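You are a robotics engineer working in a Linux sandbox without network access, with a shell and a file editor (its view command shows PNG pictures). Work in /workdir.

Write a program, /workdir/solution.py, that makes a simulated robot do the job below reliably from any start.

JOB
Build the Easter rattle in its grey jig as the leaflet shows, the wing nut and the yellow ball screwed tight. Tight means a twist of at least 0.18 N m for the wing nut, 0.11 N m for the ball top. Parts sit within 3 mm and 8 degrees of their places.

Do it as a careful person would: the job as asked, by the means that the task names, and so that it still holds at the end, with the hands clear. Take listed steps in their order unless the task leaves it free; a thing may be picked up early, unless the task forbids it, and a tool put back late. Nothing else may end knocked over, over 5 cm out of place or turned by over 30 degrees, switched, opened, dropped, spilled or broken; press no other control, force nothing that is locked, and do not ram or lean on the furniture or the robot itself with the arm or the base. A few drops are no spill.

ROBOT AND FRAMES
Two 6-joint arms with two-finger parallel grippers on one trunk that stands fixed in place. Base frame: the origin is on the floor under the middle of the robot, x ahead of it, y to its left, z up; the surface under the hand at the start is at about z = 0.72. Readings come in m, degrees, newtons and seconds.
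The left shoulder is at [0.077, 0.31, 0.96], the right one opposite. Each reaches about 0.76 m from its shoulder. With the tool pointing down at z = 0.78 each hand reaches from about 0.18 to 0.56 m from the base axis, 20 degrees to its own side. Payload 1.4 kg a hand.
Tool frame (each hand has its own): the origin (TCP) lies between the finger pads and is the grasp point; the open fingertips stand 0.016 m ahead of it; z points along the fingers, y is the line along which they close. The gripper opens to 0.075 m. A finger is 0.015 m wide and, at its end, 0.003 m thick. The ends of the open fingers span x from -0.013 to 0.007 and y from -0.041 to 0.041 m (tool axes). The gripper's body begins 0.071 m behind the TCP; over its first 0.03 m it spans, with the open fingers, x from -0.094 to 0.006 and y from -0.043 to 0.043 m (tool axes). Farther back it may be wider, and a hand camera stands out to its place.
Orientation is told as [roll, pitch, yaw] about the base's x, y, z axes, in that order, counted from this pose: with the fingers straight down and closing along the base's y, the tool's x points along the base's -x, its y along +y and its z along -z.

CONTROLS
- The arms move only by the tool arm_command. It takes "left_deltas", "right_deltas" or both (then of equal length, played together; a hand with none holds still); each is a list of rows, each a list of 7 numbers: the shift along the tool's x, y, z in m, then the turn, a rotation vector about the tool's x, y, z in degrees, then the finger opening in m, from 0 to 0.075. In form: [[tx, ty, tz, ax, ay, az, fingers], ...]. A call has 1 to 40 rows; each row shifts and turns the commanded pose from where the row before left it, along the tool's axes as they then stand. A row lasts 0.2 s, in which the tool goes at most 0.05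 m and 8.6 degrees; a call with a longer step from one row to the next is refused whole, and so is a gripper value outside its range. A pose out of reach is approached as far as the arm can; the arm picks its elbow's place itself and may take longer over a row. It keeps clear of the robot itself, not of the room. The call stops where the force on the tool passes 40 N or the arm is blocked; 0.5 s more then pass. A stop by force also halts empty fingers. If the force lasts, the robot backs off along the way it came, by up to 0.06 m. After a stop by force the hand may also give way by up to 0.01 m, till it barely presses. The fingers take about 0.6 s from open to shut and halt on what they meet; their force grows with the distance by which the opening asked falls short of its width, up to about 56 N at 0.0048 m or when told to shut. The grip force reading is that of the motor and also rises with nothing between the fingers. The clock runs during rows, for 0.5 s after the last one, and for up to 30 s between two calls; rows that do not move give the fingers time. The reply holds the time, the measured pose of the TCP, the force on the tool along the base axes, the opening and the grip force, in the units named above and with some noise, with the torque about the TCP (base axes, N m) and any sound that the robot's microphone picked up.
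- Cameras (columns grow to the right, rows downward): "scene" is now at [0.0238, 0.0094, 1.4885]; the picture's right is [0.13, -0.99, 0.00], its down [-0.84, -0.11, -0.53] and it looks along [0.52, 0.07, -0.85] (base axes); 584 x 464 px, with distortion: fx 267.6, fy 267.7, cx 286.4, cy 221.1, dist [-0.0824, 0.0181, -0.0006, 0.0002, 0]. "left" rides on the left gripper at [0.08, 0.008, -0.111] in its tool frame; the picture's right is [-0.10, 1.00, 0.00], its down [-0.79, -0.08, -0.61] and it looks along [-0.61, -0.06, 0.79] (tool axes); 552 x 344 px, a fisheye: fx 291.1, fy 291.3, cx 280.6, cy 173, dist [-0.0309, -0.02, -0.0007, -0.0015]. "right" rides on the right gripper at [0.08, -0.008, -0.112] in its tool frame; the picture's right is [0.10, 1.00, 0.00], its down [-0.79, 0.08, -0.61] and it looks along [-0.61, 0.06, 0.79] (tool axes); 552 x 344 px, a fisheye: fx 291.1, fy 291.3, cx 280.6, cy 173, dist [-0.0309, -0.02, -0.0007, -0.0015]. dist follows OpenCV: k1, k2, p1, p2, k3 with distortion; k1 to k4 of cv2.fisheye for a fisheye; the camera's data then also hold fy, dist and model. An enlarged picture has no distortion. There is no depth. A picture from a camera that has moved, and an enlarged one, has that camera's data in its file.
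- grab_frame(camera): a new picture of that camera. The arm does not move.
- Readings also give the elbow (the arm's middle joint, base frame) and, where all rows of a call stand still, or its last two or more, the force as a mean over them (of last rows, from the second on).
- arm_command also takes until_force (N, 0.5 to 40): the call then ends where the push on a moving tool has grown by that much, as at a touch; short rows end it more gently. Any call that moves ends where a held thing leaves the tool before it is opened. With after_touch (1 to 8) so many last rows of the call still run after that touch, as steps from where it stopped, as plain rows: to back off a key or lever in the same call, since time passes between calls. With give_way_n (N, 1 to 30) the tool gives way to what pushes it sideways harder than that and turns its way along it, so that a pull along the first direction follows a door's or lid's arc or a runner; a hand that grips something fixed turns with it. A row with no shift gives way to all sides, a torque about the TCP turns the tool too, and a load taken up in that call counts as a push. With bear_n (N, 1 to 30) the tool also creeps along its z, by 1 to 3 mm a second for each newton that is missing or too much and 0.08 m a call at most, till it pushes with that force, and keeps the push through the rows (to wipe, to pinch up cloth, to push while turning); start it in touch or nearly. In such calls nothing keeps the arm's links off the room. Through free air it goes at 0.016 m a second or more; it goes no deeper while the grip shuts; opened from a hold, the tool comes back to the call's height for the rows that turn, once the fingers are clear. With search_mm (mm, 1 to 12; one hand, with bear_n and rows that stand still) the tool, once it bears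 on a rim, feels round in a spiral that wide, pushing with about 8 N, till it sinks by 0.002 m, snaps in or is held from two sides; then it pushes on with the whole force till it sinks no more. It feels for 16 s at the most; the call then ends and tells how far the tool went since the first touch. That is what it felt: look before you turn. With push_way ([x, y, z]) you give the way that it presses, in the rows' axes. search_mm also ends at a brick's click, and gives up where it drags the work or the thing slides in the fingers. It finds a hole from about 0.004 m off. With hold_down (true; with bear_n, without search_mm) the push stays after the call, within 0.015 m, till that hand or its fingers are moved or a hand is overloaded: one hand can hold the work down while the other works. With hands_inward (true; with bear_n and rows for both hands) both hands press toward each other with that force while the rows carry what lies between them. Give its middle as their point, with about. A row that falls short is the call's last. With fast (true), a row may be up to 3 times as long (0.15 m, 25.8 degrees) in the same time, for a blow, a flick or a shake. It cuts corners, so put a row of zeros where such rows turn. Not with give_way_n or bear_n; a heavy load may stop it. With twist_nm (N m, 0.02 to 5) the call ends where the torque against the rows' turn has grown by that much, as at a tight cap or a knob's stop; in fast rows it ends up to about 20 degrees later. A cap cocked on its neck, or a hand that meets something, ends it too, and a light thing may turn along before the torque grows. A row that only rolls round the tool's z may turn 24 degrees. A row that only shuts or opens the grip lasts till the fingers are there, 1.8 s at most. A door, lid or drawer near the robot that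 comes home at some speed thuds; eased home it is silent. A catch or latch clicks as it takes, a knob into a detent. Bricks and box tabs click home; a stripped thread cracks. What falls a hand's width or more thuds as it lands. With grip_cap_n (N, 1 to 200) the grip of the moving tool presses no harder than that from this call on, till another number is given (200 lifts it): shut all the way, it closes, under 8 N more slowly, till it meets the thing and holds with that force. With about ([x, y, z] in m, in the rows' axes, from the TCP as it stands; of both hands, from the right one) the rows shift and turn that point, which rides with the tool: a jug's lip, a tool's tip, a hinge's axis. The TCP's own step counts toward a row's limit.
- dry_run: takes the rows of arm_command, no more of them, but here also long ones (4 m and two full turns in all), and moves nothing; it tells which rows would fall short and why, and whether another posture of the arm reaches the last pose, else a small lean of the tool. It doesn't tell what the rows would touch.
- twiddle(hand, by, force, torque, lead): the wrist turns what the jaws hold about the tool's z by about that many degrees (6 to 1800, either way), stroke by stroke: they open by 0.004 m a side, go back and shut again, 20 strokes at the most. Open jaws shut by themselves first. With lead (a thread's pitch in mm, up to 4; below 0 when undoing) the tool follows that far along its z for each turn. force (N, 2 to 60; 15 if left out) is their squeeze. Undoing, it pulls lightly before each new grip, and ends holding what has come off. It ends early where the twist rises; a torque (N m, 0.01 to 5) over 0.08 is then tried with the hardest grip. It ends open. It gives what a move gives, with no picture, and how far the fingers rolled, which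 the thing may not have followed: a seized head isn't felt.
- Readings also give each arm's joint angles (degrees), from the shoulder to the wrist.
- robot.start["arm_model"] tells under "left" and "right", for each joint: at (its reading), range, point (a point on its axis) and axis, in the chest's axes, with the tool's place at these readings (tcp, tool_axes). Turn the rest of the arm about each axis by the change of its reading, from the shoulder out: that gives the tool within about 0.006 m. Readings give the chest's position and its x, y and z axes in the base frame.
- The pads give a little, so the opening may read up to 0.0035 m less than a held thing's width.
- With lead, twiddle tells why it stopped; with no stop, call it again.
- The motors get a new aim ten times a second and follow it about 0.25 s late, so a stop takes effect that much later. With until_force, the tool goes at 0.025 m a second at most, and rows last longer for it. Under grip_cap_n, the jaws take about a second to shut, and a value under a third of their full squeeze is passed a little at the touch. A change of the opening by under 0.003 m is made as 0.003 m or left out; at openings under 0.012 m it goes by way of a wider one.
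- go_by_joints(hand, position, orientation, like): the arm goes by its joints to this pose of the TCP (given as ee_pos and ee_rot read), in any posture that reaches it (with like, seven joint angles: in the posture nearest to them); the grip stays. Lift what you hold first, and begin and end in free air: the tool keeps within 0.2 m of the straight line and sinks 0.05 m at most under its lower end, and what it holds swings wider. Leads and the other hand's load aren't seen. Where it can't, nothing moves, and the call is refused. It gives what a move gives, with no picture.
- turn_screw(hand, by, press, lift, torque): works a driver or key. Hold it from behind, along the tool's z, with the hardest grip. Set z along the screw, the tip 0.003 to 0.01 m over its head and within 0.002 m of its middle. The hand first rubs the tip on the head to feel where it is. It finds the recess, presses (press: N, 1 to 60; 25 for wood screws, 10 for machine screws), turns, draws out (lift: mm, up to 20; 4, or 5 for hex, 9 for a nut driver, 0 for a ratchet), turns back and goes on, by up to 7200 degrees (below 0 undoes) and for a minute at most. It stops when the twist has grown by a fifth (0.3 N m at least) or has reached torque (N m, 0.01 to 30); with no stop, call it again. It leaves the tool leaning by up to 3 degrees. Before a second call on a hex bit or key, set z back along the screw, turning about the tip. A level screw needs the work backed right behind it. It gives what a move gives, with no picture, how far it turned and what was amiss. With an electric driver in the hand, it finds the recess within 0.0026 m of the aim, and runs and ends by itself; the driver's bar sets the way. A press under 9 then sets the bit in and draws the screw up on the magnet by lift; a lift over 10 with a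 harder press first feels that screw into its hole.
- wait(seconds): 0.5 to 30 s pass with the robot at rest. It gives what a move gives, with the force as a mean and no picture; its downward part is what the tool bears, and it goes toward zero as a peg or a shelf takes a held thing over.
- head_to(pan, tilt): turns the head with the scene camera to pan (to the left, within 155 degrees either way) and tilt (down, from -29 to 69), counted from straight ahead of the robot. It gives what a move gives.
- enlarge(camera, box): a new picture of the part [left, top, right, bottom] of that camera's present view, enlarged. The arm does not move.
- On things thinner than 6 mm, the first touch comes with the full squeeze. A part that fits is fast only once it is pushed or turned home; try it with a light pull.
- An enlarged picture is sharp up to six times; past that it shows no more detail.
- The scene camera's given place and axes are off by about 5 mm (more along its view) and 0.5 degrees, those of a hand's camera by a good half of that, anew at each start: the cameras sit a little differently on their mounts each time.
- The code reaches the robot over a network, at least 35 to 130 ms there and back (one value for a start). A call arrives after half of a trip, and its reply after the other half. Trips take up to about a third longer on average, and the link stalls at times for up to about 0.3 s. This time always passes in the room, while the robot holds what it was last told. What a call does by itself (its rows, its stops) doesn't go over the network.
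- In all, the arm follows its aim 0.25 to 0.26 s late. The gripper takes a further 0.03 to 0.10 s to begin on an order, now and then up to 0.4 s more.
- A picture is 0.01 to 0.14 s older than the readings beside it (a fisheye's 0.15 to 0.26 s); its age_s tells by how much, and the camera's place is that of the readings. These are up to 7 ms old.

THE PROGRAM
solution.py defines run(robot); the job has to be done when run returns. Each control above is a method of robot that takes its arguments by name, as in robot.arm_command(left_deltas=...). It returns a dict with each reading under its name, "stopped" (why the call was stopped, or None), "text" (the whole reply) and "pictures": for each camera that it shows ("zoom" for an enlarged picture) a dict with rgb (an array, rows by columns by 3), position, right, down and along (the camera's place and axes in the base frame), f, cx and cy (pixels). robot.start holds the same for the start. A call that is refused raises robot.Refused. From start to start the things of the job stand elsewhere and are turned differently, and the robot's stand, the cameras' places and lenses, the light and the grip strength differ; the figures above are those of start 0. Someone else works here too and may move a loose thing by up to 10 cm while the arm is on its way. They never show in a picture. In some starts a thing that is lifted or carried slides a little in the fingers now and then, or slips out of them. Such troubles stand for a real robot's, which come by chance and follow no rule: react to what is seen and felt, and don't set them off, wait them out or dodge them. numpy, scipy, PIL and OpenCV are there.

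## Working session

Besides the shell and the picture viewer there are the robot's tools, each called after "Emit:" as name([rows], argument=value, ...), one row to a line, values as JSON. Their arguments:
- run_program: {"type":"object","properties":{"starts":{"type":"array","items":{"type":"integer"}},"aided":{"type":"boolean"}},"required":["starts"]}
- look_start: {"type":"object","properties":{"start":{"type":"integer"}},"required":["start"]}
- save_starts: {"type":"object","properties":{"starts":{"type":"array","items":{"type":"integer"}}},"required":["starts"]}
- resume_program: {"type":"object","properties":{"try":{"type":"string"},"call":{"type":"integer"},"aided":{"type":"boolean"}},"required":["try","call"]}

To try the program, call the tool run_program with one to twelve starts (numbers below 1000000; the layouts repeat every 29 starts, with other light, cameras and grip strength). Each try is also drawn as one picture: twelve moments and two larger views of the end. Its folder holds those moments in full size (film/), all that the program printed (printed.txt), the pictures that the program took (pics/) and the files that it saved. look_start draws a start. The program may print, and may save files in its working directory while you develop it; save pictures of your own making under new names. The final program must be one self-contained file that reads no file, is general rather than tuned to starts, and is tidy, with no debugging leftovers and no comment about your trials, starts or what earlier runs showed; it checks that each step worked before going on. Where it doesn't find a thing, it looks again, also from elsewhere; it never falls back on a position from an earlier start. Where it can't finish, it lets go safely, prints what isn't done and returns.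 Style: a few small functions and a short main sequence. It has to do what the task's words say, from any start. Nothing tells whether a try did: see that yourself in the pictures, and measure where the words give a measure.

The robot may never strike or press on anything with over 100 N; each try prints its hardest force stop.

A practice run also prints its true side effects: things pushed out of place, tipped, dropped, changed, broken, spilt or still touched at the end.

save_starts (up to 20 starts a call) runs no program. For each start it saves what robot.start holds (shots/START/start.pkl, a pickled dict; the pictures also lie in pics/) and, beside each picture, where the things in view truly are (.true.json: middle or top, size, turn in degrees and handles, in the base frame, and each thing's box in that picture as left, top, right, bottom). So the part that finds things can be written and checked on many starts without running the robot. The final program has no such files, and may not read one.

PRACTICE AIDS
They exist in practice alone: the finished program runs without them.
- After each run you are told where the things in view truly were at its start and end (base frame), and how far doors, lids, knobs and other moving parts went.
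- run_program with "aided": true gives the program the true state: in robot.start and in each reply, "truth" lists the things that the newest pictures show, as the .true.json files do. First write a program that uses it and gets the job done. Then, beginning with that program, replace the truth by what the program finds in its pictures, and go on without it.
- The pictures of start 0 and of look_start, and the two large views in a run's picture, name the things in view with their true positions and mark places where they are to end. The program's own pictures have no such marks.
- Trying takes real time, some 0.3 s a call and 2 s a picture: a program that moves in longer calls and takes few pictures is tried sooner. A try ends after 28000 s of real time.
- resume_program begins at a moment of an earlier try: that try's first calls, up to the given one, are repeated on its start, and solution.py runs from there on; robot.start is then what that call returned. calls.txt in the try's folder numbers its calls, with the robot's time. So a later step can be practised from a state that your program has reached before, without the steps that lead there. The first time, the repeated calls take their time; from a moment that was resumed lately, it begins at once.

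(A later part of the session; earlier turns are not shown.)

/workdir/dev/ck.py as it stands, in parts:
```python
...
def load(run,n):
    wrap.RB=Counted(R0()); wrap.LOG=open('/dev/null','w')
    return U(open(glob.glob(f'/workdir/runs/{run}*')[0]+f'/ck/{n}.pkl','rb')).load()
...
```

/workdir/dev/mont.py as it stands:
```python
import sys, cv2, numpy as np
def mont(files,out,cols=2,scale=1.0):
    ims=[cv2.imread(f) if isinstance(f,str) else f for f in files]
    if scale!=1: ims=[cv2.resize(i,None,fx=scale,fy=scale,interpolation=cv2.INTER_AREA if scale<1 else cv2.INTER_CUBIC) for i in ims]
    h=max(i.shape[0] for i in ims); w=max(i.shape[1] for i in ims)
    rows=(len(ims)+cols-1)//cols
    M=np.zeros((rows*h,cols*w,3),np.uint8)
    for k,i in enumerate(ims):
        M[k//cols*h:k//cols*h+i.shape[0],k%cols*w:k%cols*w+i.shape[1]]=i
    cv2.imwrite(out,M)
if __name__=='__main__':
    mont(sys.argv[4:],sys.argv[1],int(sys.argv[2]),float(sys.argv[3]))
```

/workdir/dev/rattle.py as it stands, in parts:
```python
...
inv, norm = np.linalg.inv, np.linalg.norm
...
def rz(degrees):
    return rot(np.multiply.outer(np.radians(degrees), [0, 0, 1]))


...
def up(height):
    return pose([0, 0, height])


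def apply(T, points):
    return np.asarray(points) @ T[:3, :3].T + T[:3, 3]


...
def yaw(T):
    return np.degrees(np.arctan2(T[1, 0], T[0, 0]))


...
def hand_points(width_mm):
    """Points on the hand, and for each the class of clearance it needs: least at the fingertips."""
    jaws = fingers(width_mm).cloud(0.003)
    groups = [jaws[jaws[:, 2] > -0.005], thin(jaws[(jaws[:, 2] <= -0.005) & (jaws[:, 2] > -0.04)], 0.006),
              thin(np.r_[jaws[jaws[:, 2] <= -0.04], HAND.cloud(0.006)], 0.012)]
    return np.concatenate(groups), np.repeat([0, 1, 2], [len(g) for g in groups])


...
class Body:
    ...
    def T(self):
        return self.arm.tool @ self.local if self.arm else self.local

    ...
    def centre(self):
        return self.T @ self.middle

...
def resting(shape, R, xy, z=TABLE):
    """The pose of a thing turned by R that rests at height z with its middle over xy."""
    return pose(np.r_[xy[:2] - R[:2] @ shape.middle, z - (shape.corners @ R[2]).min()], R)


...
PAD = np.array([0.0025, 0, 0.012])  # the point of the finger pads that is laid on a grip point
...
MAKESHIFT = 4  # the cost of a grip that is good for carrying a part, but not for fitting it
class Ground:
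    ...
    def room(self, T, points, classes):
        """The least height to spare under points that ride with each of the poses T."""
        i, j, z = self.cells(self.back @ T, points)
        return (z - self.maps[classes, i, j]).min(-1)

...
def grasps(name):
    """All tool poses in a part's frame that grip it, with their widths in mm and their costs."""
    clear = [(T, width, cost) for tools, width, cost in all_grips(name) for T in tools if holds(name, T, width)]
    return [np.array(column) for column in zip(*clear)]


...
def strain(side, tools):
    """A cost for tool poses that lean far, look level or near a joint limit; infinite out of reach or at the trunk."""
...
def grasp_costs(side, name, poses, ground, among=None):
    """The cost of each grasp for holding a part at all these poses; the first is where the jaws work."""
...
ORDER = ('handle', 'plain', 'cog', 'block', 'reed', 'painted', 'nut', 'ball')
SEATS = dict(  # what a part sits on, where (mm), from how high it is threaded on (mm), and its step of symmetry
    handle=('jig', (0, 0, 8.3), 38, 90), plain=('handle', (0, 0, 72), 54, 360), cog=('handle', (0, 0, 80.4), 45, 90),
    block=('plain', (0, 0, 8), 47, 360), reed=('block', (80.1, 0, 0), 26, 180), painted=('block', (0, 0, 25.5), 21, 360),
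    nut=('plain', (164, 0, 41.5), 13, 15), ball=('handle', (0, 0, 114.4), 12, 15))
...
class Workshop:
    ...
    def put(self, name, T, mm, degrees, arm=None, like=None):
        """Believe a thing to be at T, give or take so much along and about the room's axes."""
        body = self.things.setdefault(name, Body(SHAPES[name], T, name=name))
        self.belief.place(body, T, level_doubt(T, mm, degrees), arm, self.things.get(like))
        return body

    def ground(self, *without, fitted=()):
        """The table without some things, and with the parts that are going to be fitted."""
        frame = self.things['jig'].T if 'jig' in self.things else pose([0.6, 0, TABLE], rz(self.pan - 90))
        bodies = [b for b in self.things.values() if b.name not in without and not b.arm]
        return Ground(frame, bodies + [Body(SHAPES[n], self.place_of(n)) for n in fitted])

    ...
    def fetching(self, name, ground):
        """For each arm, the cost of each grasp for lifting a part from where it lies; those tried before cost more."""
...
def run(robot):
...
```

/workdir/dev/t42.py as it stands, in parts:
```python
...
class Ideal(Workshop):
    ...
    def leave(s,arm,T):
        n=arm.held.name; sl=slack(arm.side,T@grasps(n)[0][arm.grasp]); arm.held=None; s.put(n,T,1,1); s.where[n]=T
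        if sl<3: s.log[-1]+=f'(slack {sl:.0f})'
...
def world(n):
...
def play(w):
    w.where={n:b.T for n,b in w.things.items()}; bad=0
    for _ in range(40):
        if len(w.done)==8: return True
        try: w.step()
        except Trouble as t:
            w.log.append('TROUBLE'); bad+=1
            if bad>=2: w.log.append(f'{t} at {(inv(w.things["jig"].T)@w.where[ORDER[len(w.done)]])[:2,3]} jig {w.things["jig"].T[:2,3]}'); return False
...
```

View /workdir/runs/049_start503/film.png

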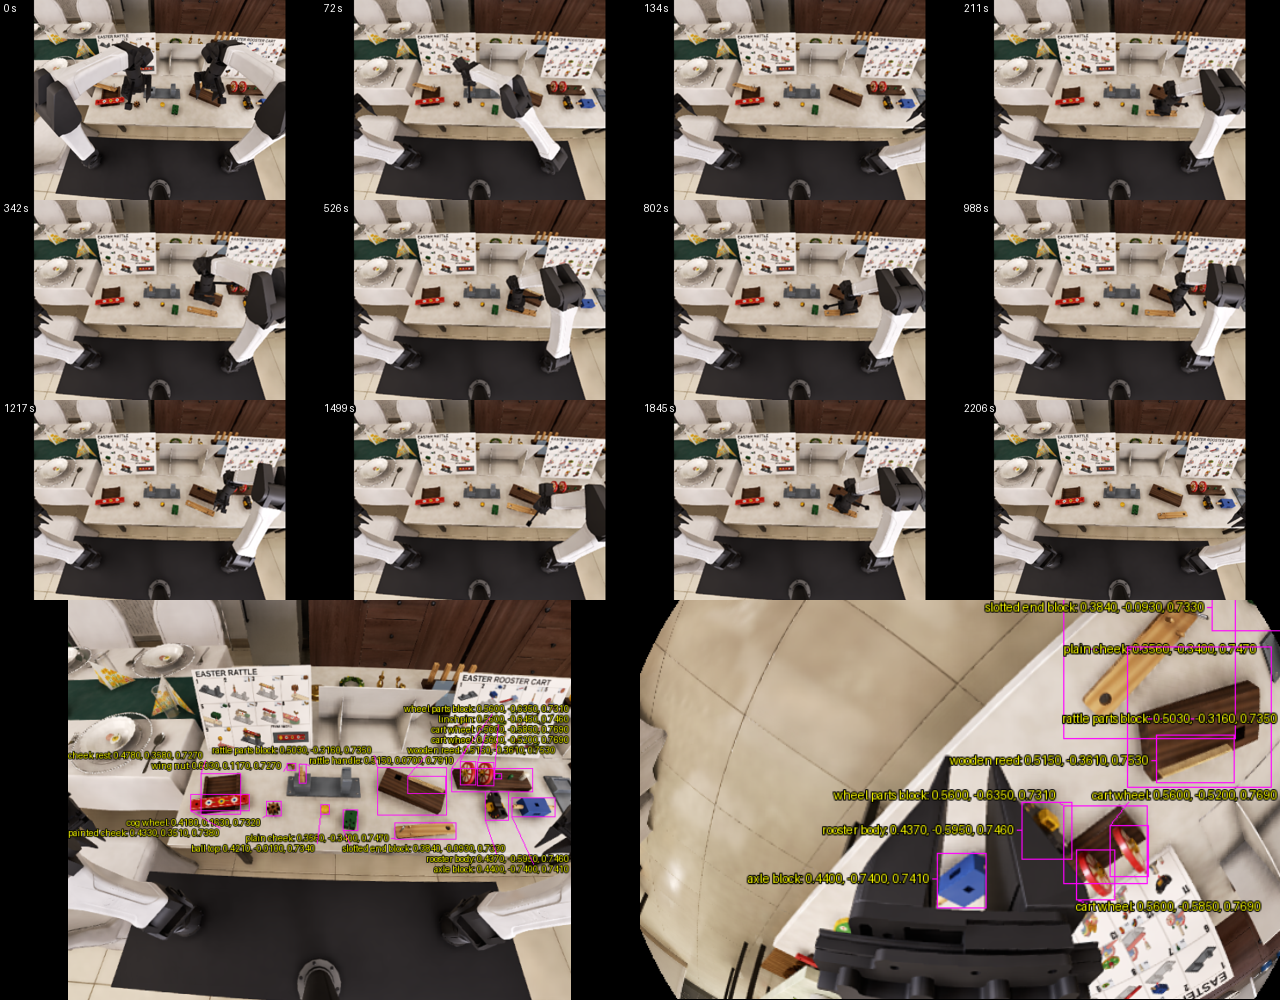

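```bash
cd /workdir; for d in runs/049_*; do [ $d != runs/049_start503 ] && rm -rf $d/pics; done; cd runs/049_start503; python - <<'E'
import json,glob,numpy as np
fs=sorted(glob.glob('pics/*.json'),key=lambda f:int(f.split('/')[1].split('_')[0]))
last=None; out=[]
for f in fs:
    d=json.load(open(f))
    p=np.round(d['position'],2)
    if p[2]>1.3: continue
    if last is None or abs(p-last)[:2].max()>0.02:
        n=int(f.split('/')[1].split('_')[0])
        out.append(f"{n} {p} {np.round(d['along'],1)}")
        last=p
print(len(out)); print('\n'.join(out[:45]))
E
```

```text
88
0 [0.23 0.12 1.08] [ 0.6 -0.1 -0.8]
0 [ 0.26 -0.21  1.08] [ 0.6  0.1 -0.8]
24 [ 0.42 -0.22  0.88] [ 0.9 -0.4 -0.3]
42 [0.37 0.06 0.95] [ 1.   0.1 -0.3]
132 [0.45 0.33 0.93] [ 0.7 -0.  -0.7]
147 [ 0.22 -0.04  0.85] [ 0.9  0.2 -0.4]
165 [ 0.36 -0.03  0.9 ] [-0.1  0.8 -0.6]
179 [ 0.38 -0.37  0.85] [-0.1  0.8 -0.6]
192 [ 0.35 -0.16  0.9 ] [ 0.1 -0.7 -0.7]
218 [ 0.38 -0.35  0.91] [-0.1  0.7 -0.7]
246 [ 0.38 -0.21  0.93] [ 0.  -0.5 -0.9]
273 [ 0.38 -0.32  0.94] [ 0.   0.5 -0.9]
302 [ 0.36 -0.17  0.91] [ 0.1 -0.7 -0.7]
331 [ 0.38 -0.36  0.91] [-0.   0.7 -0.7]
357 [ 0.38 -0.21  0.93] [ 0.  -0.5 -0.9]
371 [ 0.36 -0.2   0.88] [ 0.1 -0.5 -0.9]
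383 [ 0.38 -0.31  0.93] [-0.   0.5 -0.9]
409 [ 0.27 -0.31  0.89] [ 0.7 -0.3 -0.6]
421 [ 0.27 -0.29  0.88] [ 0.7 -0.4 -0.6]
434 [ 0.37 -0.37  0.9 ] [ 0.3  0.7 -0.6]
461 [ 0.27 -0.39  0.9 ] [ 0.8  0.2 -0.6]
474 [ 0.26 -0.36  0.88] [ 0.8  0.2 -0.6]
485 [ 0.32 -0.24  0.9 ] [ 0.4 -0.7 -0.6]
498 [ 0.29 -0.27  0.88] [ 0.5 -0.6 -0.6]
509 [ 0.38 -0.2   0.9 ] [-0.  -0.8 -0.6]
526 [ 0.36 -0.2   0.85] [ 0.  -0.8 -0.6]
537 [ 0.31 -0.45  0.89] [ 0.4  0.7 -0.5]
550 [ 0.27 -0.41  0.87] [ 0.7  0.5 -0.5]
561 [ 0.25 -0.29  0.89] [ 0.8 -0.3 -0.5]
574 [ 0.25 -0.36  0.87] [ 0.8  0.1 -0.5]
585 [ 0.35 -0.16  0.9 ] [ 0.1 -0.8 -0.6]
612 [ 0.39 -0.3   0.94] [-0.1  0.4 -0.9]
628 [ 0.39 -0.32  0.89] [ 0.1  0.5 -0.9]
641 [ 0.3  -0.39  0.91] [ 0.6  0.4 -0.7]
669 [ 0.37 -0.21  0.93] [ 0.  -0.5 -0.9]
694 [ 0.29 -0.26  0.88] [ 0.6 -0.7 -0.4]
708 [ 0.31 -0.23  0.86] [ 0.4 -0.8 -0.4]
720 [ 0.3  -0.34  0.93] [ 0.6 -0.  -0.8]
734 [ 0.3  -0.37  0.91] [ 0.5  0.2 -0.8]
747 [ 0.3  -0.32  0.93] [ 0.5 -0.2 -0.8]
759 [ 0.32 -0.29  0.91] [ 0.4 -0.4 -0.8]
771 [ 0.39 -0.4   0.93] [-0.1  0.5 -0.8]
784 [ 0.37 -0.41  0.91] [-0.1  0.5 -0.8]
795 [ 0.24 -0.4   0.88] [ 0.9  0.3 -0.4]
821 [ 0.34 -0.24  0.9 ] [ 0.2 -0.8 -0.6]
```

```bash
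cd /workdir/runs/049_start503; python - <<'E'
import json,glob,numpy as np,subprocess
fs=sorted(glob.glob('pics/*.json'),key=lambda f:int(f.split('/')[1].split('_')[0]))
sel=[]
for f in fs:
    d=json.load(open(f)); n=int(f.split('/')[1].split('_')[0])
    if 130<=n<=275: print(n,np.round(d['position'],3),end='; '); 
    if 130<=n<=250: sel.append(f[:-4]+'png')
print(len(sel))
subprocess.run(['python','/workdir/dev/mont.py','/tmp/m.png','7','0.38']+sel[:35])
E
awk '$1>=155 && $1<=235 {printf "%s %s %s; ", $1,$2,substr($4,1,3)}' calls.txt
```

```text
132 [0.446 0.334 0.926]; 134 [0.452 0.34  0.917]; 136 [0.452 0.34  0.898]; 147 [ 0.222 -0.039  0.852]; 149 [ 0.226 -0.036  0.837]; 150 [0.024 0.002 1.488]; 165 [ 0.357 -0.028  0.901]; 167 [ 0.359 -0.024  0.865]; 169 [ 0.358 -0.024  0.844]; 175 [ 0.356 -0.026  0.856]; 179 [ 0.381 -0.367  0.853]; 182 [ 0.378 -0.368  0.835]; 183 [0.024 0.002 1.488]; 192 [ 0.354 -0.163  0.904]; 194 [ 0.352 -0.165  0.866]; 196 [ 0.353 -0.164  0.847]; 202 [ 0.35  -0.162  0.861]; 206 [ 0.348 -0.16   0.857]; 208 [ 0.347 -0.16   0.84 ]; 209 [0.024 0.002 1.488]; 218 [ 0.376 -0.353  0.908]; 221 [ 0.377 -0.352  0.872]; 223 [ 0.379 -0.354  0.849]; 228 [ 0.376 -0.353  0.865]; 233 [ 0.375 -0.356  0.861]; 235 [ 0.374 -0.358  0.846]; 236 [0.024 0.002 1.488]; 246 [ 0.38  -0.206  0.931]; 248 [ 0.379 -0.206  0.893]; 250 [ 0.38  -0.204  0.874]; 255 [ 0.38  -0.204  0.889]; 260 [ 0.377 -0.214  0.883]; 262 [ 0.377 -0.214  0.868]; 263 [0.024 0.002 1.488]; 273 [ 0.38  -0.324  0.936]; 275 [ 0.382 -0.326  0.899]; 30
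155 209.8 arm; 156 209.9 enl; 157 211.1 arm; 158 211.2 enl; 159 211.6 enl; 160 213.1 arm; 161 214.1 arm; 162 215.1 arm; 163 216.8 arm; 164 219.9 arm; 165 228.0 arm; 166 229.8 arm; 167 229.9 enl; 168 231.9 arm; 169 232.0 enl; 170 233.6 arm; 171 233.7 enl; 172 235.4 arm; 173 236.4 arm; 174 237.9 arm; 175 240.1 arm; 176 240.2 enl; 177 242.7 arm; 178 244.9 arm; 179 247.3 arm; 180 247.4 enl; 181 248.6 arm; 182 248.7 enl; 183 248.9 enl; 184 250.4 arm; 185 251.4 arm; 186 252.5 arm; 187 254.1 arm; 188 257.5 arm; 189 265.6 arm; 190 267.4 arm; 191 267.5 enl; 192 269.3 arm; 193 269.4 enl; 194 271.2 arm; 195 271.3 enl; 196 272.9 arm; 197 273.9 arm; 198 274.9 arm; 199 277.1 arm; 200 277.2 enl; 201 279.6 arm; 202 282.0 arm; 203 284.4 arm; 204 284.5 enl; 205 285.7 arm; 206 285.8 enl; 207 286.3 enl; 208 287.8 arm; 209 288.8 arm; 210 289.8 arm; 211 290.9 arm; 212 292.5 arm; 213 296.5 arm; 214 304.1 arm; 215 305.9 arm; 216 306.0 enl; 217 307.7 arm; 218 307.8 enl; 219 309.7 arm; 220 309.8 enl; 221 311.5 arm; 222 312.5 arm; 223 313.5 arm; 224 315.7 arm; 225 315.8 enl; 226 318.9 arm; 227 321.1 arm; 228 323.5 arm; 229 323.6 enl; 230 324.8 arm; 231 324.9 enl; 232 325.2 enl; 233 326.8 arm; 234 327.8 arm; 235 328.8 arm; 
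```

View /tmp/m.png

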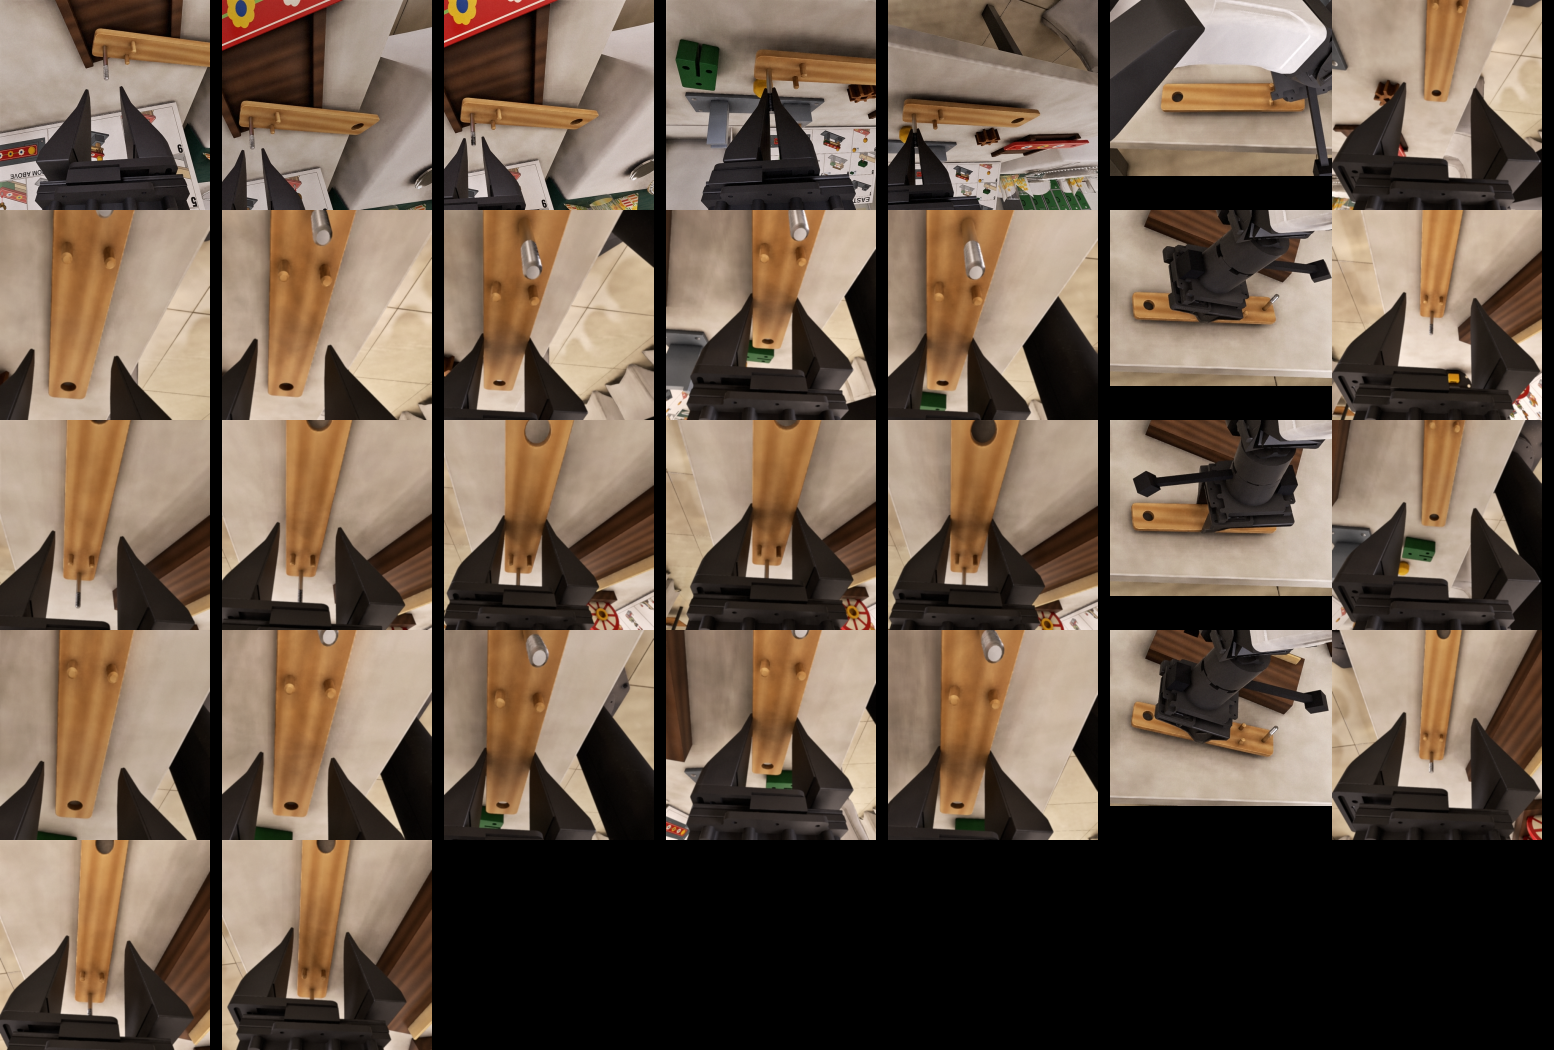

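```bash
cd /workdir/dev; export PYTHONPATH=.:$PYTHONPATH OMP_NUM_THREADS=1 OPENBLAS_NUM_THREADS=1; cat t40.py; cat jigs.json | cut -c1-600; timeout 300 python t40.py 049_start503; timeout 250 python t42.py 10 10:1 10:2
```

```text
"""replay the first survey of a run from its pics: t40.py 038_start16"""
import sys,glob,json,pickle,cv2,numpy as np
import rattle as r, dbg
from rattle import *
np.set_printoptions(precision=3,suppress=True,linewidth=200)
class Replay:
    Refused=Exception
    def __init__(s,run):
        s.start=pickle.load(open(f"/workdir/shots/{run.split('start')[1]}/start.pkl",'rb'))
        s.files=sorted(glob.glob(f'/workdir/runs/{run}/pics/*_zoom.png'),key=lambda f:int(f.split('/')[-1].split('_')[0]))
    def enlarge(s,**k):
        f=s.files.pop(0); p=json.load(open(f[:-3]+'json')); p['rgb']=cv2.imread(f)[...,::-1].copy()
        return dict(pictures=dict(zoom=p))
def first(run,verbose=True):
    r.trace=(lambda *a: print(*a)) if verbose else (lambda *a:0)
    w=Workshop(Replay(run)); w.park=lambda:0
    v=w.survey(); return w,v
if __name__=='__main__':
    w,v=first(sys.argv[1])
    for n,b in w.things.items(): print(n,b.centre[:3,3],round(yaw(b.T)))
    im=dbg.draw(v,list(w.things.values())); cv2.imwrite('/tmp/m.png',im); print(im.shape)cat: jigs.json: No such file or directory
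Traceback (most recent call last):
  File "/workdir/dev/t40.py", line 19, in <module>
    w,v=first(sys.argv[1])
        ~~~~~^^^^^^^^^^^^^
  File "/workdir/dev/t40.py", line 16, in first
    w=Workshop(Replay(run)); w.park=lambda:0
               ~~~~~~^^^^^
  File "/workdir/dev/t40.py", line 9, in __init__
    s.start=pickle.load(open(f"/workdir/shots/{run.split('start')[1]}/start.pkl",'rb'))
                        ~~~~^^^^^^^^^^^^^^^^^^^^^^^^^^^^^^^^^^^^^^^^^^^^^^^^^^^^^^^^^^
FileNotFoundError: [Errno 2] No such file or directory: '/workdir/shots/503/start.pkl'
Traceback (most recent call last):
  File "/workdir/dev/t42.py", line 79, in <module>
    w=rand_world(int(n[1:])) if n[0]=='r' else world(int(n))
                                               ~~~~~^^^^^^^^
  File "/workdir/dev/t42.py", line 43, in world
    w=Ideal(Fake(n)); w.log=[]; w.put('jig',pose([*JIG[n][:2],TABLE],rz(JIG[n][2] if len(JIG[n])>2 else -90)),1,1)
                                                   ~~~^^^
KeyError: 10
```

Emit:
save_starts(starts=[503,27,28])

```text
shots/503: start.pkl, pics/000_scene.true.json, pics/000_right.true.json, pics/000_left.true.json
shots/27: start.pkl, pics/000_scene.true.json, pics/000_right.true.json, pics/000_left.true.json
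shots/28: start.pkl, pics/000_scene.true.json, pics/000_right.true.json, pics/000_left.true.json
```

```bash
cd /workdir/dev; export PYTHONPATH=.:$PYTHONPATH OMP_NUM_THREADS=1 OPENBLAS_NUM_THREADS=1; echo '{"1":[0.515,0.22],"2":[0.515,0.07],"3":[0.565,0.17],"5":[0.515,0.22],"6":[0.515,0.12],"7":[0.515,0.12],"9":[0.515,0.07],"10":[0.515,0.07],"11":[0.565,0.22],"12":[0.515,0.12],"13":[0.591,-0.208,-135],"14":[0.515,0.17],"27":[0.565,0.07],"28":[0.515,0.22]}' > jigs.json; ls ../shots | tr '\n' ' '; timeout 300 python t40.py 049_start503; timeout 250 python t42.py 10 10:1 10:2
```

```text
0 1 10 11 12 13 14 15 16 17 18 19 2 20 21 22 23 24 25 26 27 28 3 4 5 503 6 7 8 9 search jig 0.04363959555367362 [0.    0.001 1.   ]
search painted 0.050046517363904794 [-0.005  0.002  1.   ]
search block 0.06531074918883298 [ 0.    -0.001  1.   ]
search ball 0.09067615358790401 [ 0. -0.  1.]
search rack 0.03824150960954099 [-0.002 -0.     1.   ]
search plain 0.05405459709154201 [ 0.028 -0.393  0.919]
search cog 0.05061951142471901 [-0.  0.  1.]
search handle 0.08002898945021254 [-0.002 -0.008  1.   ]
search reed 0.2009930020307682 [0.003 0.002 1.   ]
search nut 0.0297919743510927 [-0.027  0.996 -0.084]
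jig [ 0.51  -0.011  0.764] -90
painted [0.429 0.348 0.74 ] -80
block [ 0.38  -0.1    0.733] -10
ball [ 0.416 -0.016  0.734] 15
rack [ 0.498 -0.323  0.737] 65
plain [0.557 0.414 0.758] -106
rest [0.474 0.356 0.727] -81
cog [0.414 0.159 0.732] 26
handle [ 0.543 -0.278  0.79 ] -116
reed [ 0.51  -0.368  0.755] -116
nut [0.599 0.112 0.728] -127
(870, 2165, 3)
10 ok 13s plain:l>table nut:l>table
10:1 ok 7s plain:l>table nut:l>table
10:2 ok 6s plain:l>table nut:l>table
```

```bash
cd /workdir/dev; cat solution_wrapper.py | head -120
```

```text
import sys
sys.path.insert(0,'/workdir/dev')
from wrap import *
def run(robot): main(robot, most=4)
```

```bash
cd /workdir/runs/049_start503; python - <<'E'
import json,glob,numpy as np,subprocess
fs=sorted(glob.glob('pics/*.json'),key=lambda f:int(f.split('/')[1].split('_')[0]))
sel=[]
for f in fs:
    d=json.load(open(f)); n=int(f.split('/')[1].split('_')[0])
    if 20<=n<=131 and d['position'][2]<1.3: print(n,np.round(d['position'],3),end='; '); sel.append(f[:-4]+'png')
print(len(sel))
subprocess.run(['python','/workdir/dev/mont.py','/tmp/m.png','5','0.5']+sel[3:6]+sel[-12::2]+sel[-1:])
E
```

```text
24 [ 0.419 -0.225  0.878]; 26 [ 0.42  -0.223  0.868]; 29 [ 0.422 -0.225  0.85 ]; 35 [ 0.419 -0.227  0.863]; 42 [0.374 0.065 0.949]; 45 [0.375 0.066 0.882]; 48 [0.376 0.066 0.879]; 52 [0.377 0.067 0.88 ]; 56 [0.378 0.066 0.88 ]; 59 [0.378 0.067 0.878]; 63 [0.376 0.067 0.874]; 66 [0.378 0.068 0.871]; 69 [0.377 0.068 0.868]; 73 [0.377 0.068 0.867]; 76 [0.377 0.068 0.866]; 79 [0.377 0.069 0.862]; 82 [0.377 0.069 0.861]; 86 [0.377 0.069 0.861]; 89 [0.377 0.069 0.86 ]; 93 [0.377 0.068 0.854]; 96 [0.378 0.067 0.853]; 99 [0.378 0.067 0.852]; 102 [0.378 0.067 0.852]; 106 [0.377 0.068 0.844]; 109 [0.377 0.069 0.844]; 112 [0.377 0.069 0.844]; 116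 [0.377 0.069 0.835]; 121 [0.377 0.067 0.86 ]; 28
```

View /tmp/m.png

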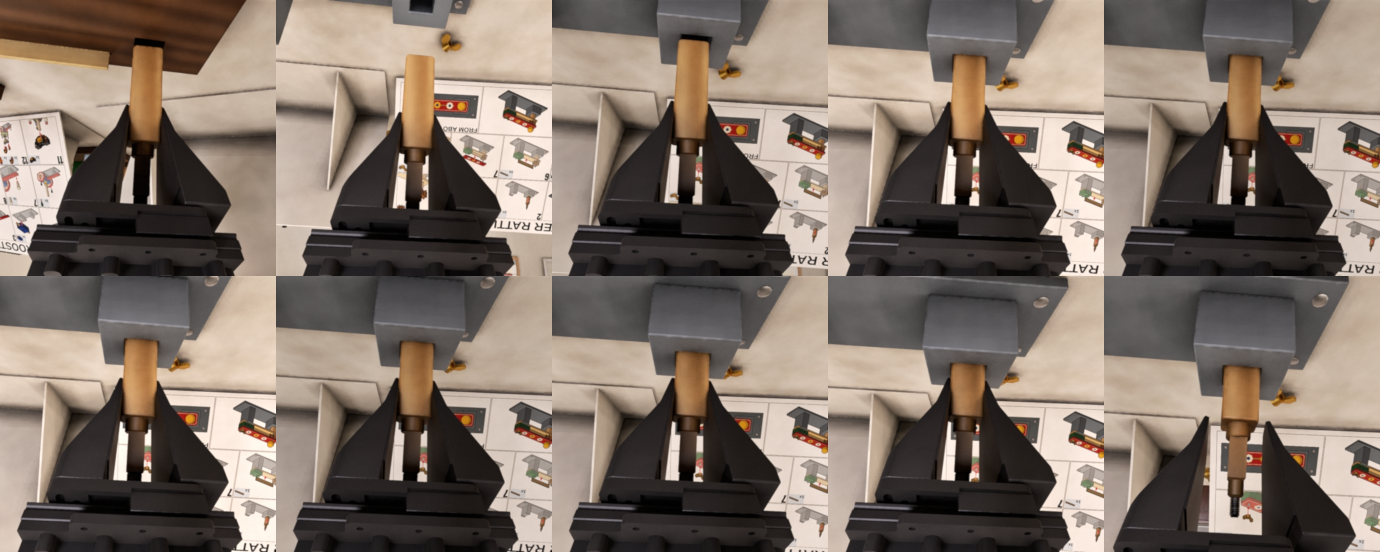

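```bash
cd /workdir; cp solution.py dev/final_v049.py; cp dev/solution_wrapper.py solution.py; grep -n -A32 "^def main" dev/wrap.py | cut -c1-200; grep -n -A12 "def SAVE\|def save\|def load" dev/wrap.py | cut -c1-200 | head -50
```

```text
110:def main(robot,ck=None,most=8,steps=60,hook=None):
111-    w,x=begin(robot,ck); t0=time.time(); cls=r.Workshop
112-    def first(robot): r.Workshop=cls; return w
113-    r.MOST_MISHAPS,r.MOST_STEPS=most,steps
114-    try:
115-        if hook: hook(w,x)
116-        r.Workshop=first; r.run(RB)
117-    except Exception: log(traceback.format_exc()); print(traceback.format_exc()[-300:])
118-    print(f'real {time.time()-t0:.0f}s cpu {time.process_time():.0f}s'); dump()
93:def save(w,tag='',**extra):
94-    os.makedirs('ck',exist_ok=True)
95-    with open(f'ck/{RB.n}.pkl','wb') as f: P(f).dump((w,extra))
96-    log('CHECKPOINT',RB.n,tag)
97-def begin(robot,ck=None):
98-    global RB,W
99-    RB=Counted(robot,ck[1] if ck else 0)
100-    W,x=U(open(f'/workdir/runs/{ck[0]}/ck/{ck[1]}.pkl','rb')).load() if ck else (Workshop(RB),{})
101-    return W,x
102-r.SAVE=save
103-
104-_sv=Workshop.survey
105-def survey(self):
```

Emit:
run_program(starts=[503], aided=true)

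```text
start 503: the program ran to its end; ended at 1695 s after 1512 calls; force stops 0; side effects: none; picture: runs/051_start503/film.png
truly, at the start (base frame, m): rattle handle middle [0.547, -0.271, 0.789], turned -115.0 degrees; plain cheek middle [0.562, 0.418, 0.755], turned -106.0 degrees; cog wheel middle [0.418, 0.163, 0.732], turned -64.0 degrees; slotted end block middle [0.384, -0.093, 0.733], turned -10.0 degrees; wooden reed middle [0.515, -0.361, 0.753], turned -115.0 degrees; painted cheek middle [0.433, 0.351, 0.738], turned -81.0 degrees; wing nut middle [0.603, 0.117, 0.727], turned -127.0 degrees; ball top middle [0.421, -0.01, 0.734], turned -132.0 degrees; rattle parts block middle [0.503, -0.316, 0.735], turned -115.0 degrees; cheek rest middle [0.478, 0.358, 0.727], turned -81.0 degrees; cart wheel middle [0.56, -0.52, 0.769], turned -90.0 degrees
truly, at the end (base frame, m): rattle handle middle [0.515, 0.07, 0.791], turned -92.0 degrees; plain cheek middle [0.515, -0.008, 0.827], turned -90.0 degrees; cog wheel middle [0.515, 0.07, 0.82], turned -93.0 degrees; slotted end block middle [0.515, -0.079, 0.821], turned -90.0 degrees; wooden reed middle [0.516, -0.011, 0.82], turned -91.0 degrees; painted cheek middle [0.514, -0.008, 0.837], turned -90.0 degrees; wing nut middle [0.515, -0.094, 0.85], turned 82.0 degrees; ball top middle [0.515, 0.07, 0.857], turned -28.0 degrees; rooster body middle [0.437, -0.595, 0.746], turned -90.0 degrees; axle block middle [0.44, -0.74, 0.741], turned -90.0 degrees; cart wheel middle [0.56, -0.52, 0.769], turned -90.0 degrees; cheek rest middle [0.478, 0.358, 0.727], turned -81.0 degrees; cart wheel middle [0.56, -0.585, 0.769], turned -90.0 degrees; rattle parts block middle [0.503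, -0.316, 0.735], turned -115.0 degrees; linchpin middle [0.56, -0.645, 0.746], turned -90.0 degrees; wheel parts block middle [0.56, -0.635, 0.731], turned -90.0 degrees
The nut is tight at 0.26 N m.
The ball is tight at 0.23 N m.
The rattle is built.
real 2864s cpu 180s
```

```bash
cd /workdir; cp dev/final_v049.py solution.py; ls runs | tail -4; grep -n "CHECKPOINT\|== " runs/051_start503/log.txt | head -30 | cut -c1-120; sed -n 80,92p dev/wrap.py | cut -c1-200; cat dev/tq.py | head -30 | cut -c1-200
```

```text
049_start533
049_start564
049_start595
051_start503
1:[0 0s] == survey
19:[16 14s] == scout handle
20:[16 14s] == scout plain
21:[16 14s] == scout cog
22:[16 14s] == scout block
23:[16 14s] == scout reed
24:[16 14s] == scout painted
25:[16 14s] == scout nut
26:[16 14s] == scout ball
27:[16 14s] == plan handle True
28:[16 14s] == pick right handle 343
42:[29 54s] CHECKPOINT 29 picked
43:[29 54s] == thread_on right 
160:[119 125s] CHECKPOINT 119 step
161:[119 125s] CHECKPOINT 119 step
162:[119 125s] == plan plain True
163:[119 125s] == pick left plain 2934
179:[134 155s] CHECKPOINT 134 picked
180:[134 155s] == set_down left
192:[145 172s] CHECKPOINT 145 step
193:[145 172s] == plan plain True
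194:[145 172s] == pick right plain 1346
211:[161 203s] CHECKPOINT 161 picked
212:[161 203s] == set_down right
225:[173 222s] CHECKPOINT 173 step
226:[173 222s] == plan plain True
227:[173 222s] == pick right plain 1345
243:[188 241s] CHECKPOINT 188 picked
244:[188 241s] == set_down right
256:[199 255s] CHECKPOINT 199 step
    SC.clear(); x=_lr(self,arm,*a); v=r._view; os.makedirs('ov',exist_ok=True)
    cv2.imwrite(f'ov/{RB.n:04d}.jpg',dbg.draw(v,[*self.things.values(),arm.jaws]),[1,90])
    log('  round','; '.join(SC)); return x
Workshop.look_round=look_round
class P(pickle.Pickler):
    def persistent_id(s,o):
        if o is RB: return 'robot'
        if isinstance(o,np.ndarray) and o.dtype==np.uint8 and o.ndim==3: return o.shape
        if isinstance(o,Shape):
            for k,v in SHAPES.items():
                if v is o: return k
class U(pickle.Unpickler):
    def persistent_load(s,k): return RB if k=='robot' else np.zeros(k,np.uint8) if isinstance(k,tuple) else SHAPES[k]
import re,glob,sys
for f in sorted(glob.glob(f'../runs/{sys.argv[1]}_start*/log.txt'),key=lambda f:int(re.search(r'start(\d+)',f)[1])):
    s=re.search(r'start(\d+)',f)[1]; out=[]
    for l in open(f):
        p=l.split()
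        if '== screw' in l: out.append([f'S{s} {p[4]}'])
        elif ' piece ' in l: out[-1].append(f"{p[3]}/{p[4]}:{float(p[5]):.0f}"+(f"({float(p[10]):.0f})" if len(p)>10 else ''))
        elif 'stroke' in l and out and out[-1][-1]!='|': out[-1].append('|')
    for o in out: print(o[0],' '.join(o[1:][-int(sys.argv[2]):]))
```

```bash
cd /workdir/dev; export PYTHONPATH=.:$PYTHONPATH OMP_NUM_THREADS=1 OPENBLAS_NUM_THREADS=1; grep "== \(pick\|set_down\|thread\|hand\)" ../runs/051_start503/log.txt | cut -c1-50 | tr '\n' ';' | cut -c1-1500; echo; cat > t44.py <<'E'
import sys,wrap
from rattle import *
import rattle as r
np.set_printoptions(precision=3,suppress=True,linewidth=200)
wrap.RB=type('R',(),dict(n=0,t=0))()
for ck in sys.argv[2:]:
    w,x=wrap.U(open(f'/workdir/runs/{sys.argv[1]}/ck/{ck}.pkl','rb')).load()
    name=ORDER[len(w.done)]; part=w.things[name]; earlier=ORDER[:ORDER.index(name)]; own=grasps(name)[2]
    fetch,seats,entry=w.fetching(name,w.ground(name)),w.seats(name),up(SEATS[name][2]/1000+.006)
    g=w.ground(name,*earlier,fitted=earlier)
    at={s:np.array([grasp_costs(s,name,[G,entry@G],g,own<MAKESHIFT) for G in seats]) for s in w.arms}
    print(ck,name,part.centre[:3,3],round(yaw(part.T)),part.T[2],'tried',w.tried[name])
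    for s in w.arms:
        d=own+at[s].min(0); print('  ',s,'fetch',np.isfinite(fetch[s]).sum(),fetch[s].min().round(1),'deliver',np.isfinite(d).sum(),np.sort(d)[:3],np.argsort(d)[:3],'direct',(fetch[s]+at[s]).min().round(1),(fetch[s]+at[s]).argmin())
E
python t44.py 051_start503 119 145 173 199
```

```text
[16 14s] == pick right handle 343;[29 54s] == thread_on right ;[119 125s] == pick left plain 2934;[134 155s] == set_down left;[145 172s] == pick right plain 1346;[161 203s] == set_down right;[173 222s] == pick right plain 1345;[188 241s] == set_down right;[199 255s] == pick right plain 1341;[212 287s] == pick right plain 1101;[228 323s] == thread_on right ;[305 388s] == pick left cog 32;[324 421s] == thread_on left ;[399 470s] == pick right block 976;[415 503s] == thread_on right ;[501 555s] == pick right reed 213;[519 578s] == thread_on right ;[576 620s] == pick left painted 1234;[592 650s] == thread_on left ;[635 684s] == pick left nut 239;[653 707s] == set_down left;[668 728s] == pick right nut 33;[686 763s] == thread_on right ;[1189 1337s] == pick left ball 1120;[1208 1371s] == thread_on left ;

119 plain [0.558 0.415 0.758] -106 [ 0.031 -0.396  0.918  0.73 ] tried []
   1 fetch 111 4.0 deliver 255 [0.445 0.79  0.819] [1128 1210  870] direct inf 0
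   -1 fetch 0 inf deliver 114 [0.302 0.444 0.625] [1182 1183 1429] direct inf 0
145 plain [0.341 0.09  0.747] -90 [0.   0.   1.   0.72] tried [np.int32(2934)]
   1 fetch 329 0.6 deliver 252 [0.481 0.819 0.841] [1128  870 1210] direct 18.0 280
   -1 fetch 299 0.6 deliver 113 [0.373 0.444 0.628] [1182 1183 1429] direct inf 0
173 plain [ 0.398 -0.27   0.747] -114 [0.   0.   1.   0.72] tried [np.int32(2934), np.int32(1346)]
   1 fetch 3 9.5 deliver 253 [0.473 0.819 0.831] [1128  870 1210] direct inf 0
   -1 fetch 355 1.4 deliver 113 [0.348 0.444 0.626] [1182 1183 1429] direct 15.2 2138
199 plain [ 0.398 -0.271  0.747] -113 [0.   0.   1.   0.72] tried [np.int32(2934), np.int32(1346), np.int32(1345)]
   1 fetch 2 10.0 deliver 253 [0.474 0.819 0.832] [1128  870 1210] direct inf 0
   -1 fetch 360 1.8 deliver 113 [0.35  0.444 0.626] [1182 1183 1429] direct 16.2 2138
```

```bash
cd /workdir/dev; export PYTHONPATH=.:$PYTHONPATH OMP_NUM_THREADS=1 OPENBLAS_NUM_THREADS=1; cat >> t44.py <<'E'
    J=w.things['jig'].T; print('   jig',J[2].round(5).tolist(),'part in jig',(inv(J)@part.T)[2].round(5).tolist())
    tools,widths,_=grasps(name); s=-1; d=own+at[s].min(0); gg=w.ground(name)
    for k in np.argsort(d)[:14]:
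        T=part.T@tools[k]; print('     ',k,d[k].round(1),(apply(tools[k],PAD)*1000).round(1),tools[k][:3,2].round(2),'strain',strain(s,T).round(1),'room',[round(1000*float(gg.room(T,*hand_points(widths[k]+e))),2) for e in (1,6,12)],'fetch',fetch[s][k].round(1))
E
python t44.py 051_start503 173
```

```text
173 plain [ 0.398 -0.27   0.747] -114 [0.   0.   1.   0.72] tried [np.int32(2934), np.int32(1346)]
   1 fetch 3 9.5 deliver 253 [0.473 0.819 0.831] [1128  870 1210] direct inf 0
   -1 fetch 355 1.4 deliver 113 [0.348 0.444 0.626] [1182 1183 1429] direct 15.2 2138
   jig [2e-05, 0.00072, 1.0, 0.72141] part in jig [0.00027, -0.00066, 1.0, -0.00136]
      1182 0.3 [78.  0.  4.] [-0.5   0.   -0.87] strain 0.2 room [-3.77, -3.77, -3.77] fetch inf
      1183 0.4 [78.  0.  4.] [-0.57  0.   -0.82] strain 0.4 room [-3.9, -3.9, -3.9] fetch inf
      1429 0.6 [93. -0.  4.] [-0.5   0.   -0.87] strain 0.2 room [-3.76, -3.77, -3.77] fetch inf
      1265 0.7 [78.   0.   5.7] [-0.5   0.   -0.87] strain 0.2 room [-2.07, -2.07, -2.07] fetch inf
      1266 0.8 [78.   0.   5.7] [-0.57  0.   -0.82] strain 0.4 room [-2.2, -2.2, -2.2] fetch inf
      1430 0.8 [93. -0.  4.] [-0.57  0.   -0.82] strain 0.4 room [-3.89, -3.89, -3.9] fetch inf
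      926 0.8 [63.  0.  4.] [-0.57  0.   -0.82] strain 0.4 room [-3.9, -3.9, -3.9] fetch inf
      1511 1.0 [93.  -0.   5.7] [-0.5   0.   -0.87] strain 0.2 room [-2.06, -2.07, -2.07] fetch inf
      1184 1.0 [78.  0.  4.] [-0.64  0.   -0.77] strain 1.0 room [-3.98, -3.98, -3.99] fetch inf
      1674 1.0 [108.   0.   4.] [-0.5   0.   -0.87] strain 0.2 room [-3.76, -3.76, -3.76] fetch inf
      1349 1.1 [78.   0.   7.2] [-0.5   0.   -0.87] strain 0.2 room [-0.57, -0.57, -0.57] fetch inf
      1350 1.1 [78.   0.   7.2] [-0.57  0.   -0.82] strain 0.4 room [-0.7, -0.7, -0.7] fetch inf
      1512 1.2 [93.  -0.   5.7] [-0.57  0.   -0.82] strain 0.4 room [-2.19, -2.19, -2.2] fetch inf
      1013 1.2 [63.   0.   5.7] [-0.57  0.   -0.82] strain 0.4 room [-2.2, -2.2, -2.2] fetch inf
```

```bash
cd /workdir/dev; export PYTHONPATH=.:$PYTHONPATH OMP_NUM_THREADS=1 OPENBLAS_NUM_THREADS=1; grep -n -A6 "^def resting\|^def lowest" ../src/*.py | cut -c1-200; grep -n "TABLE" ../src/*.py | cut -c1-190
cat > t45.py <<'E'
"""ideal planner sim with errors in the jig's believed height and in setting down"""
import t42,sys,time
from t42 import *
G=np.random.default_rng(0)
def sd(s,arm,spot):
    part=arm.held; s.log[-1]+='>SOURCE' if spot is arm.source else '>table'
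    if spot is not arm.source:
        R=rz(G.normal()*1.5)@(rz(yaw(spot)) if spot[2,2]>.5 else spot[:3,:3])
        spot=resting(part.shape,R,apply(spot,part.shape.middle)+G.normal(size=3)*.002)
    s.leave(arm,spot)
Ideal.set_down=sd
for a in sys.argv[1:]:
    n,dz=a.split(':'); w=world(int(n)); w.put('jig',up(float(dz)/1000)@w.things['jig'].T,1,1); ok=play(w)
    print(a,'ok' if ok else 'FAIL',len(w.log),' '.join(l for l in w.log if '>' in l or ':' not in l)[:150],flush=True)
E
timeout 200 python t45.py 10:1.4 10:2.5
```

```text
../src/a_geometry.py:62:def lowest(T, shape):
../src/a_geometry.py-63-    """The height of a shape's lowest point at each of the poses T."""
../src/a_geometry.py-64-    return (T[..., 2, :3] @ shape.corners.T).min(-1) + T[..., 2, 3]
../src/a_geometry.py-65-
../src/a_geometry.py-66-
../src/a_geometry.py-67-def yaw(T):
../src/a_geometry.py-68-    return np.degrees(np.arctan2(T[1, 0], T[0, 0]))
--
../src/b_vision.py:281:def resting(shape, R, xy, z=TABLE):
../src/b_vision.py-282-    """The pose of a thing turned by R that rests at height z with its middle over xy."""
../src/b_vision.py-283-    return pose(np.r_[xy[:2] - R[:2] @ shape.middle, z - (shape.corners @ R[2]).min()], R)
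../src/b_vision.py-284-
../src/b_vision.py-285-
../src/b_vision.py-286-def level_doubt(T, mm, degrees):
../src/b_vision.py-287-    """The covariance, in the frame T, of errors given along the room's axes."""
../src/a_geometry.py:18:TABLE = 0.72
../src/b_vision.py:281:def resting(shape, R, xy, z=TABLE):
../src/c_plan.py:6:SAFE_HEIGHT = TABLE + 0.17
../src/e_task.py:76:        frame = self.things['jig'].T if 'jig' in self.things else pose([0.6, 0, TABLE], rz(self.pan - 90))
../src/e_task.py:97:            for T in candidates(view, name, turns, TABLE + ON_REST.get(name, 0), mask)[:4 if k else 6]:
../src/e_task.py:141:            area = apply(pose([0.55, 0, TABLE], rz(self.pan - 90)), np.c_[oblong(-0.35, 0.35, -0.2, 0.2), np.zeros(4)])
10:1.4 FAIL 39 plain:l>table plain:r>table plain:r>table plain:r>table plain:r>table plain:r>table plain:r>table plain:r>table plain:r>table plain:r>table plain:r>ta
```

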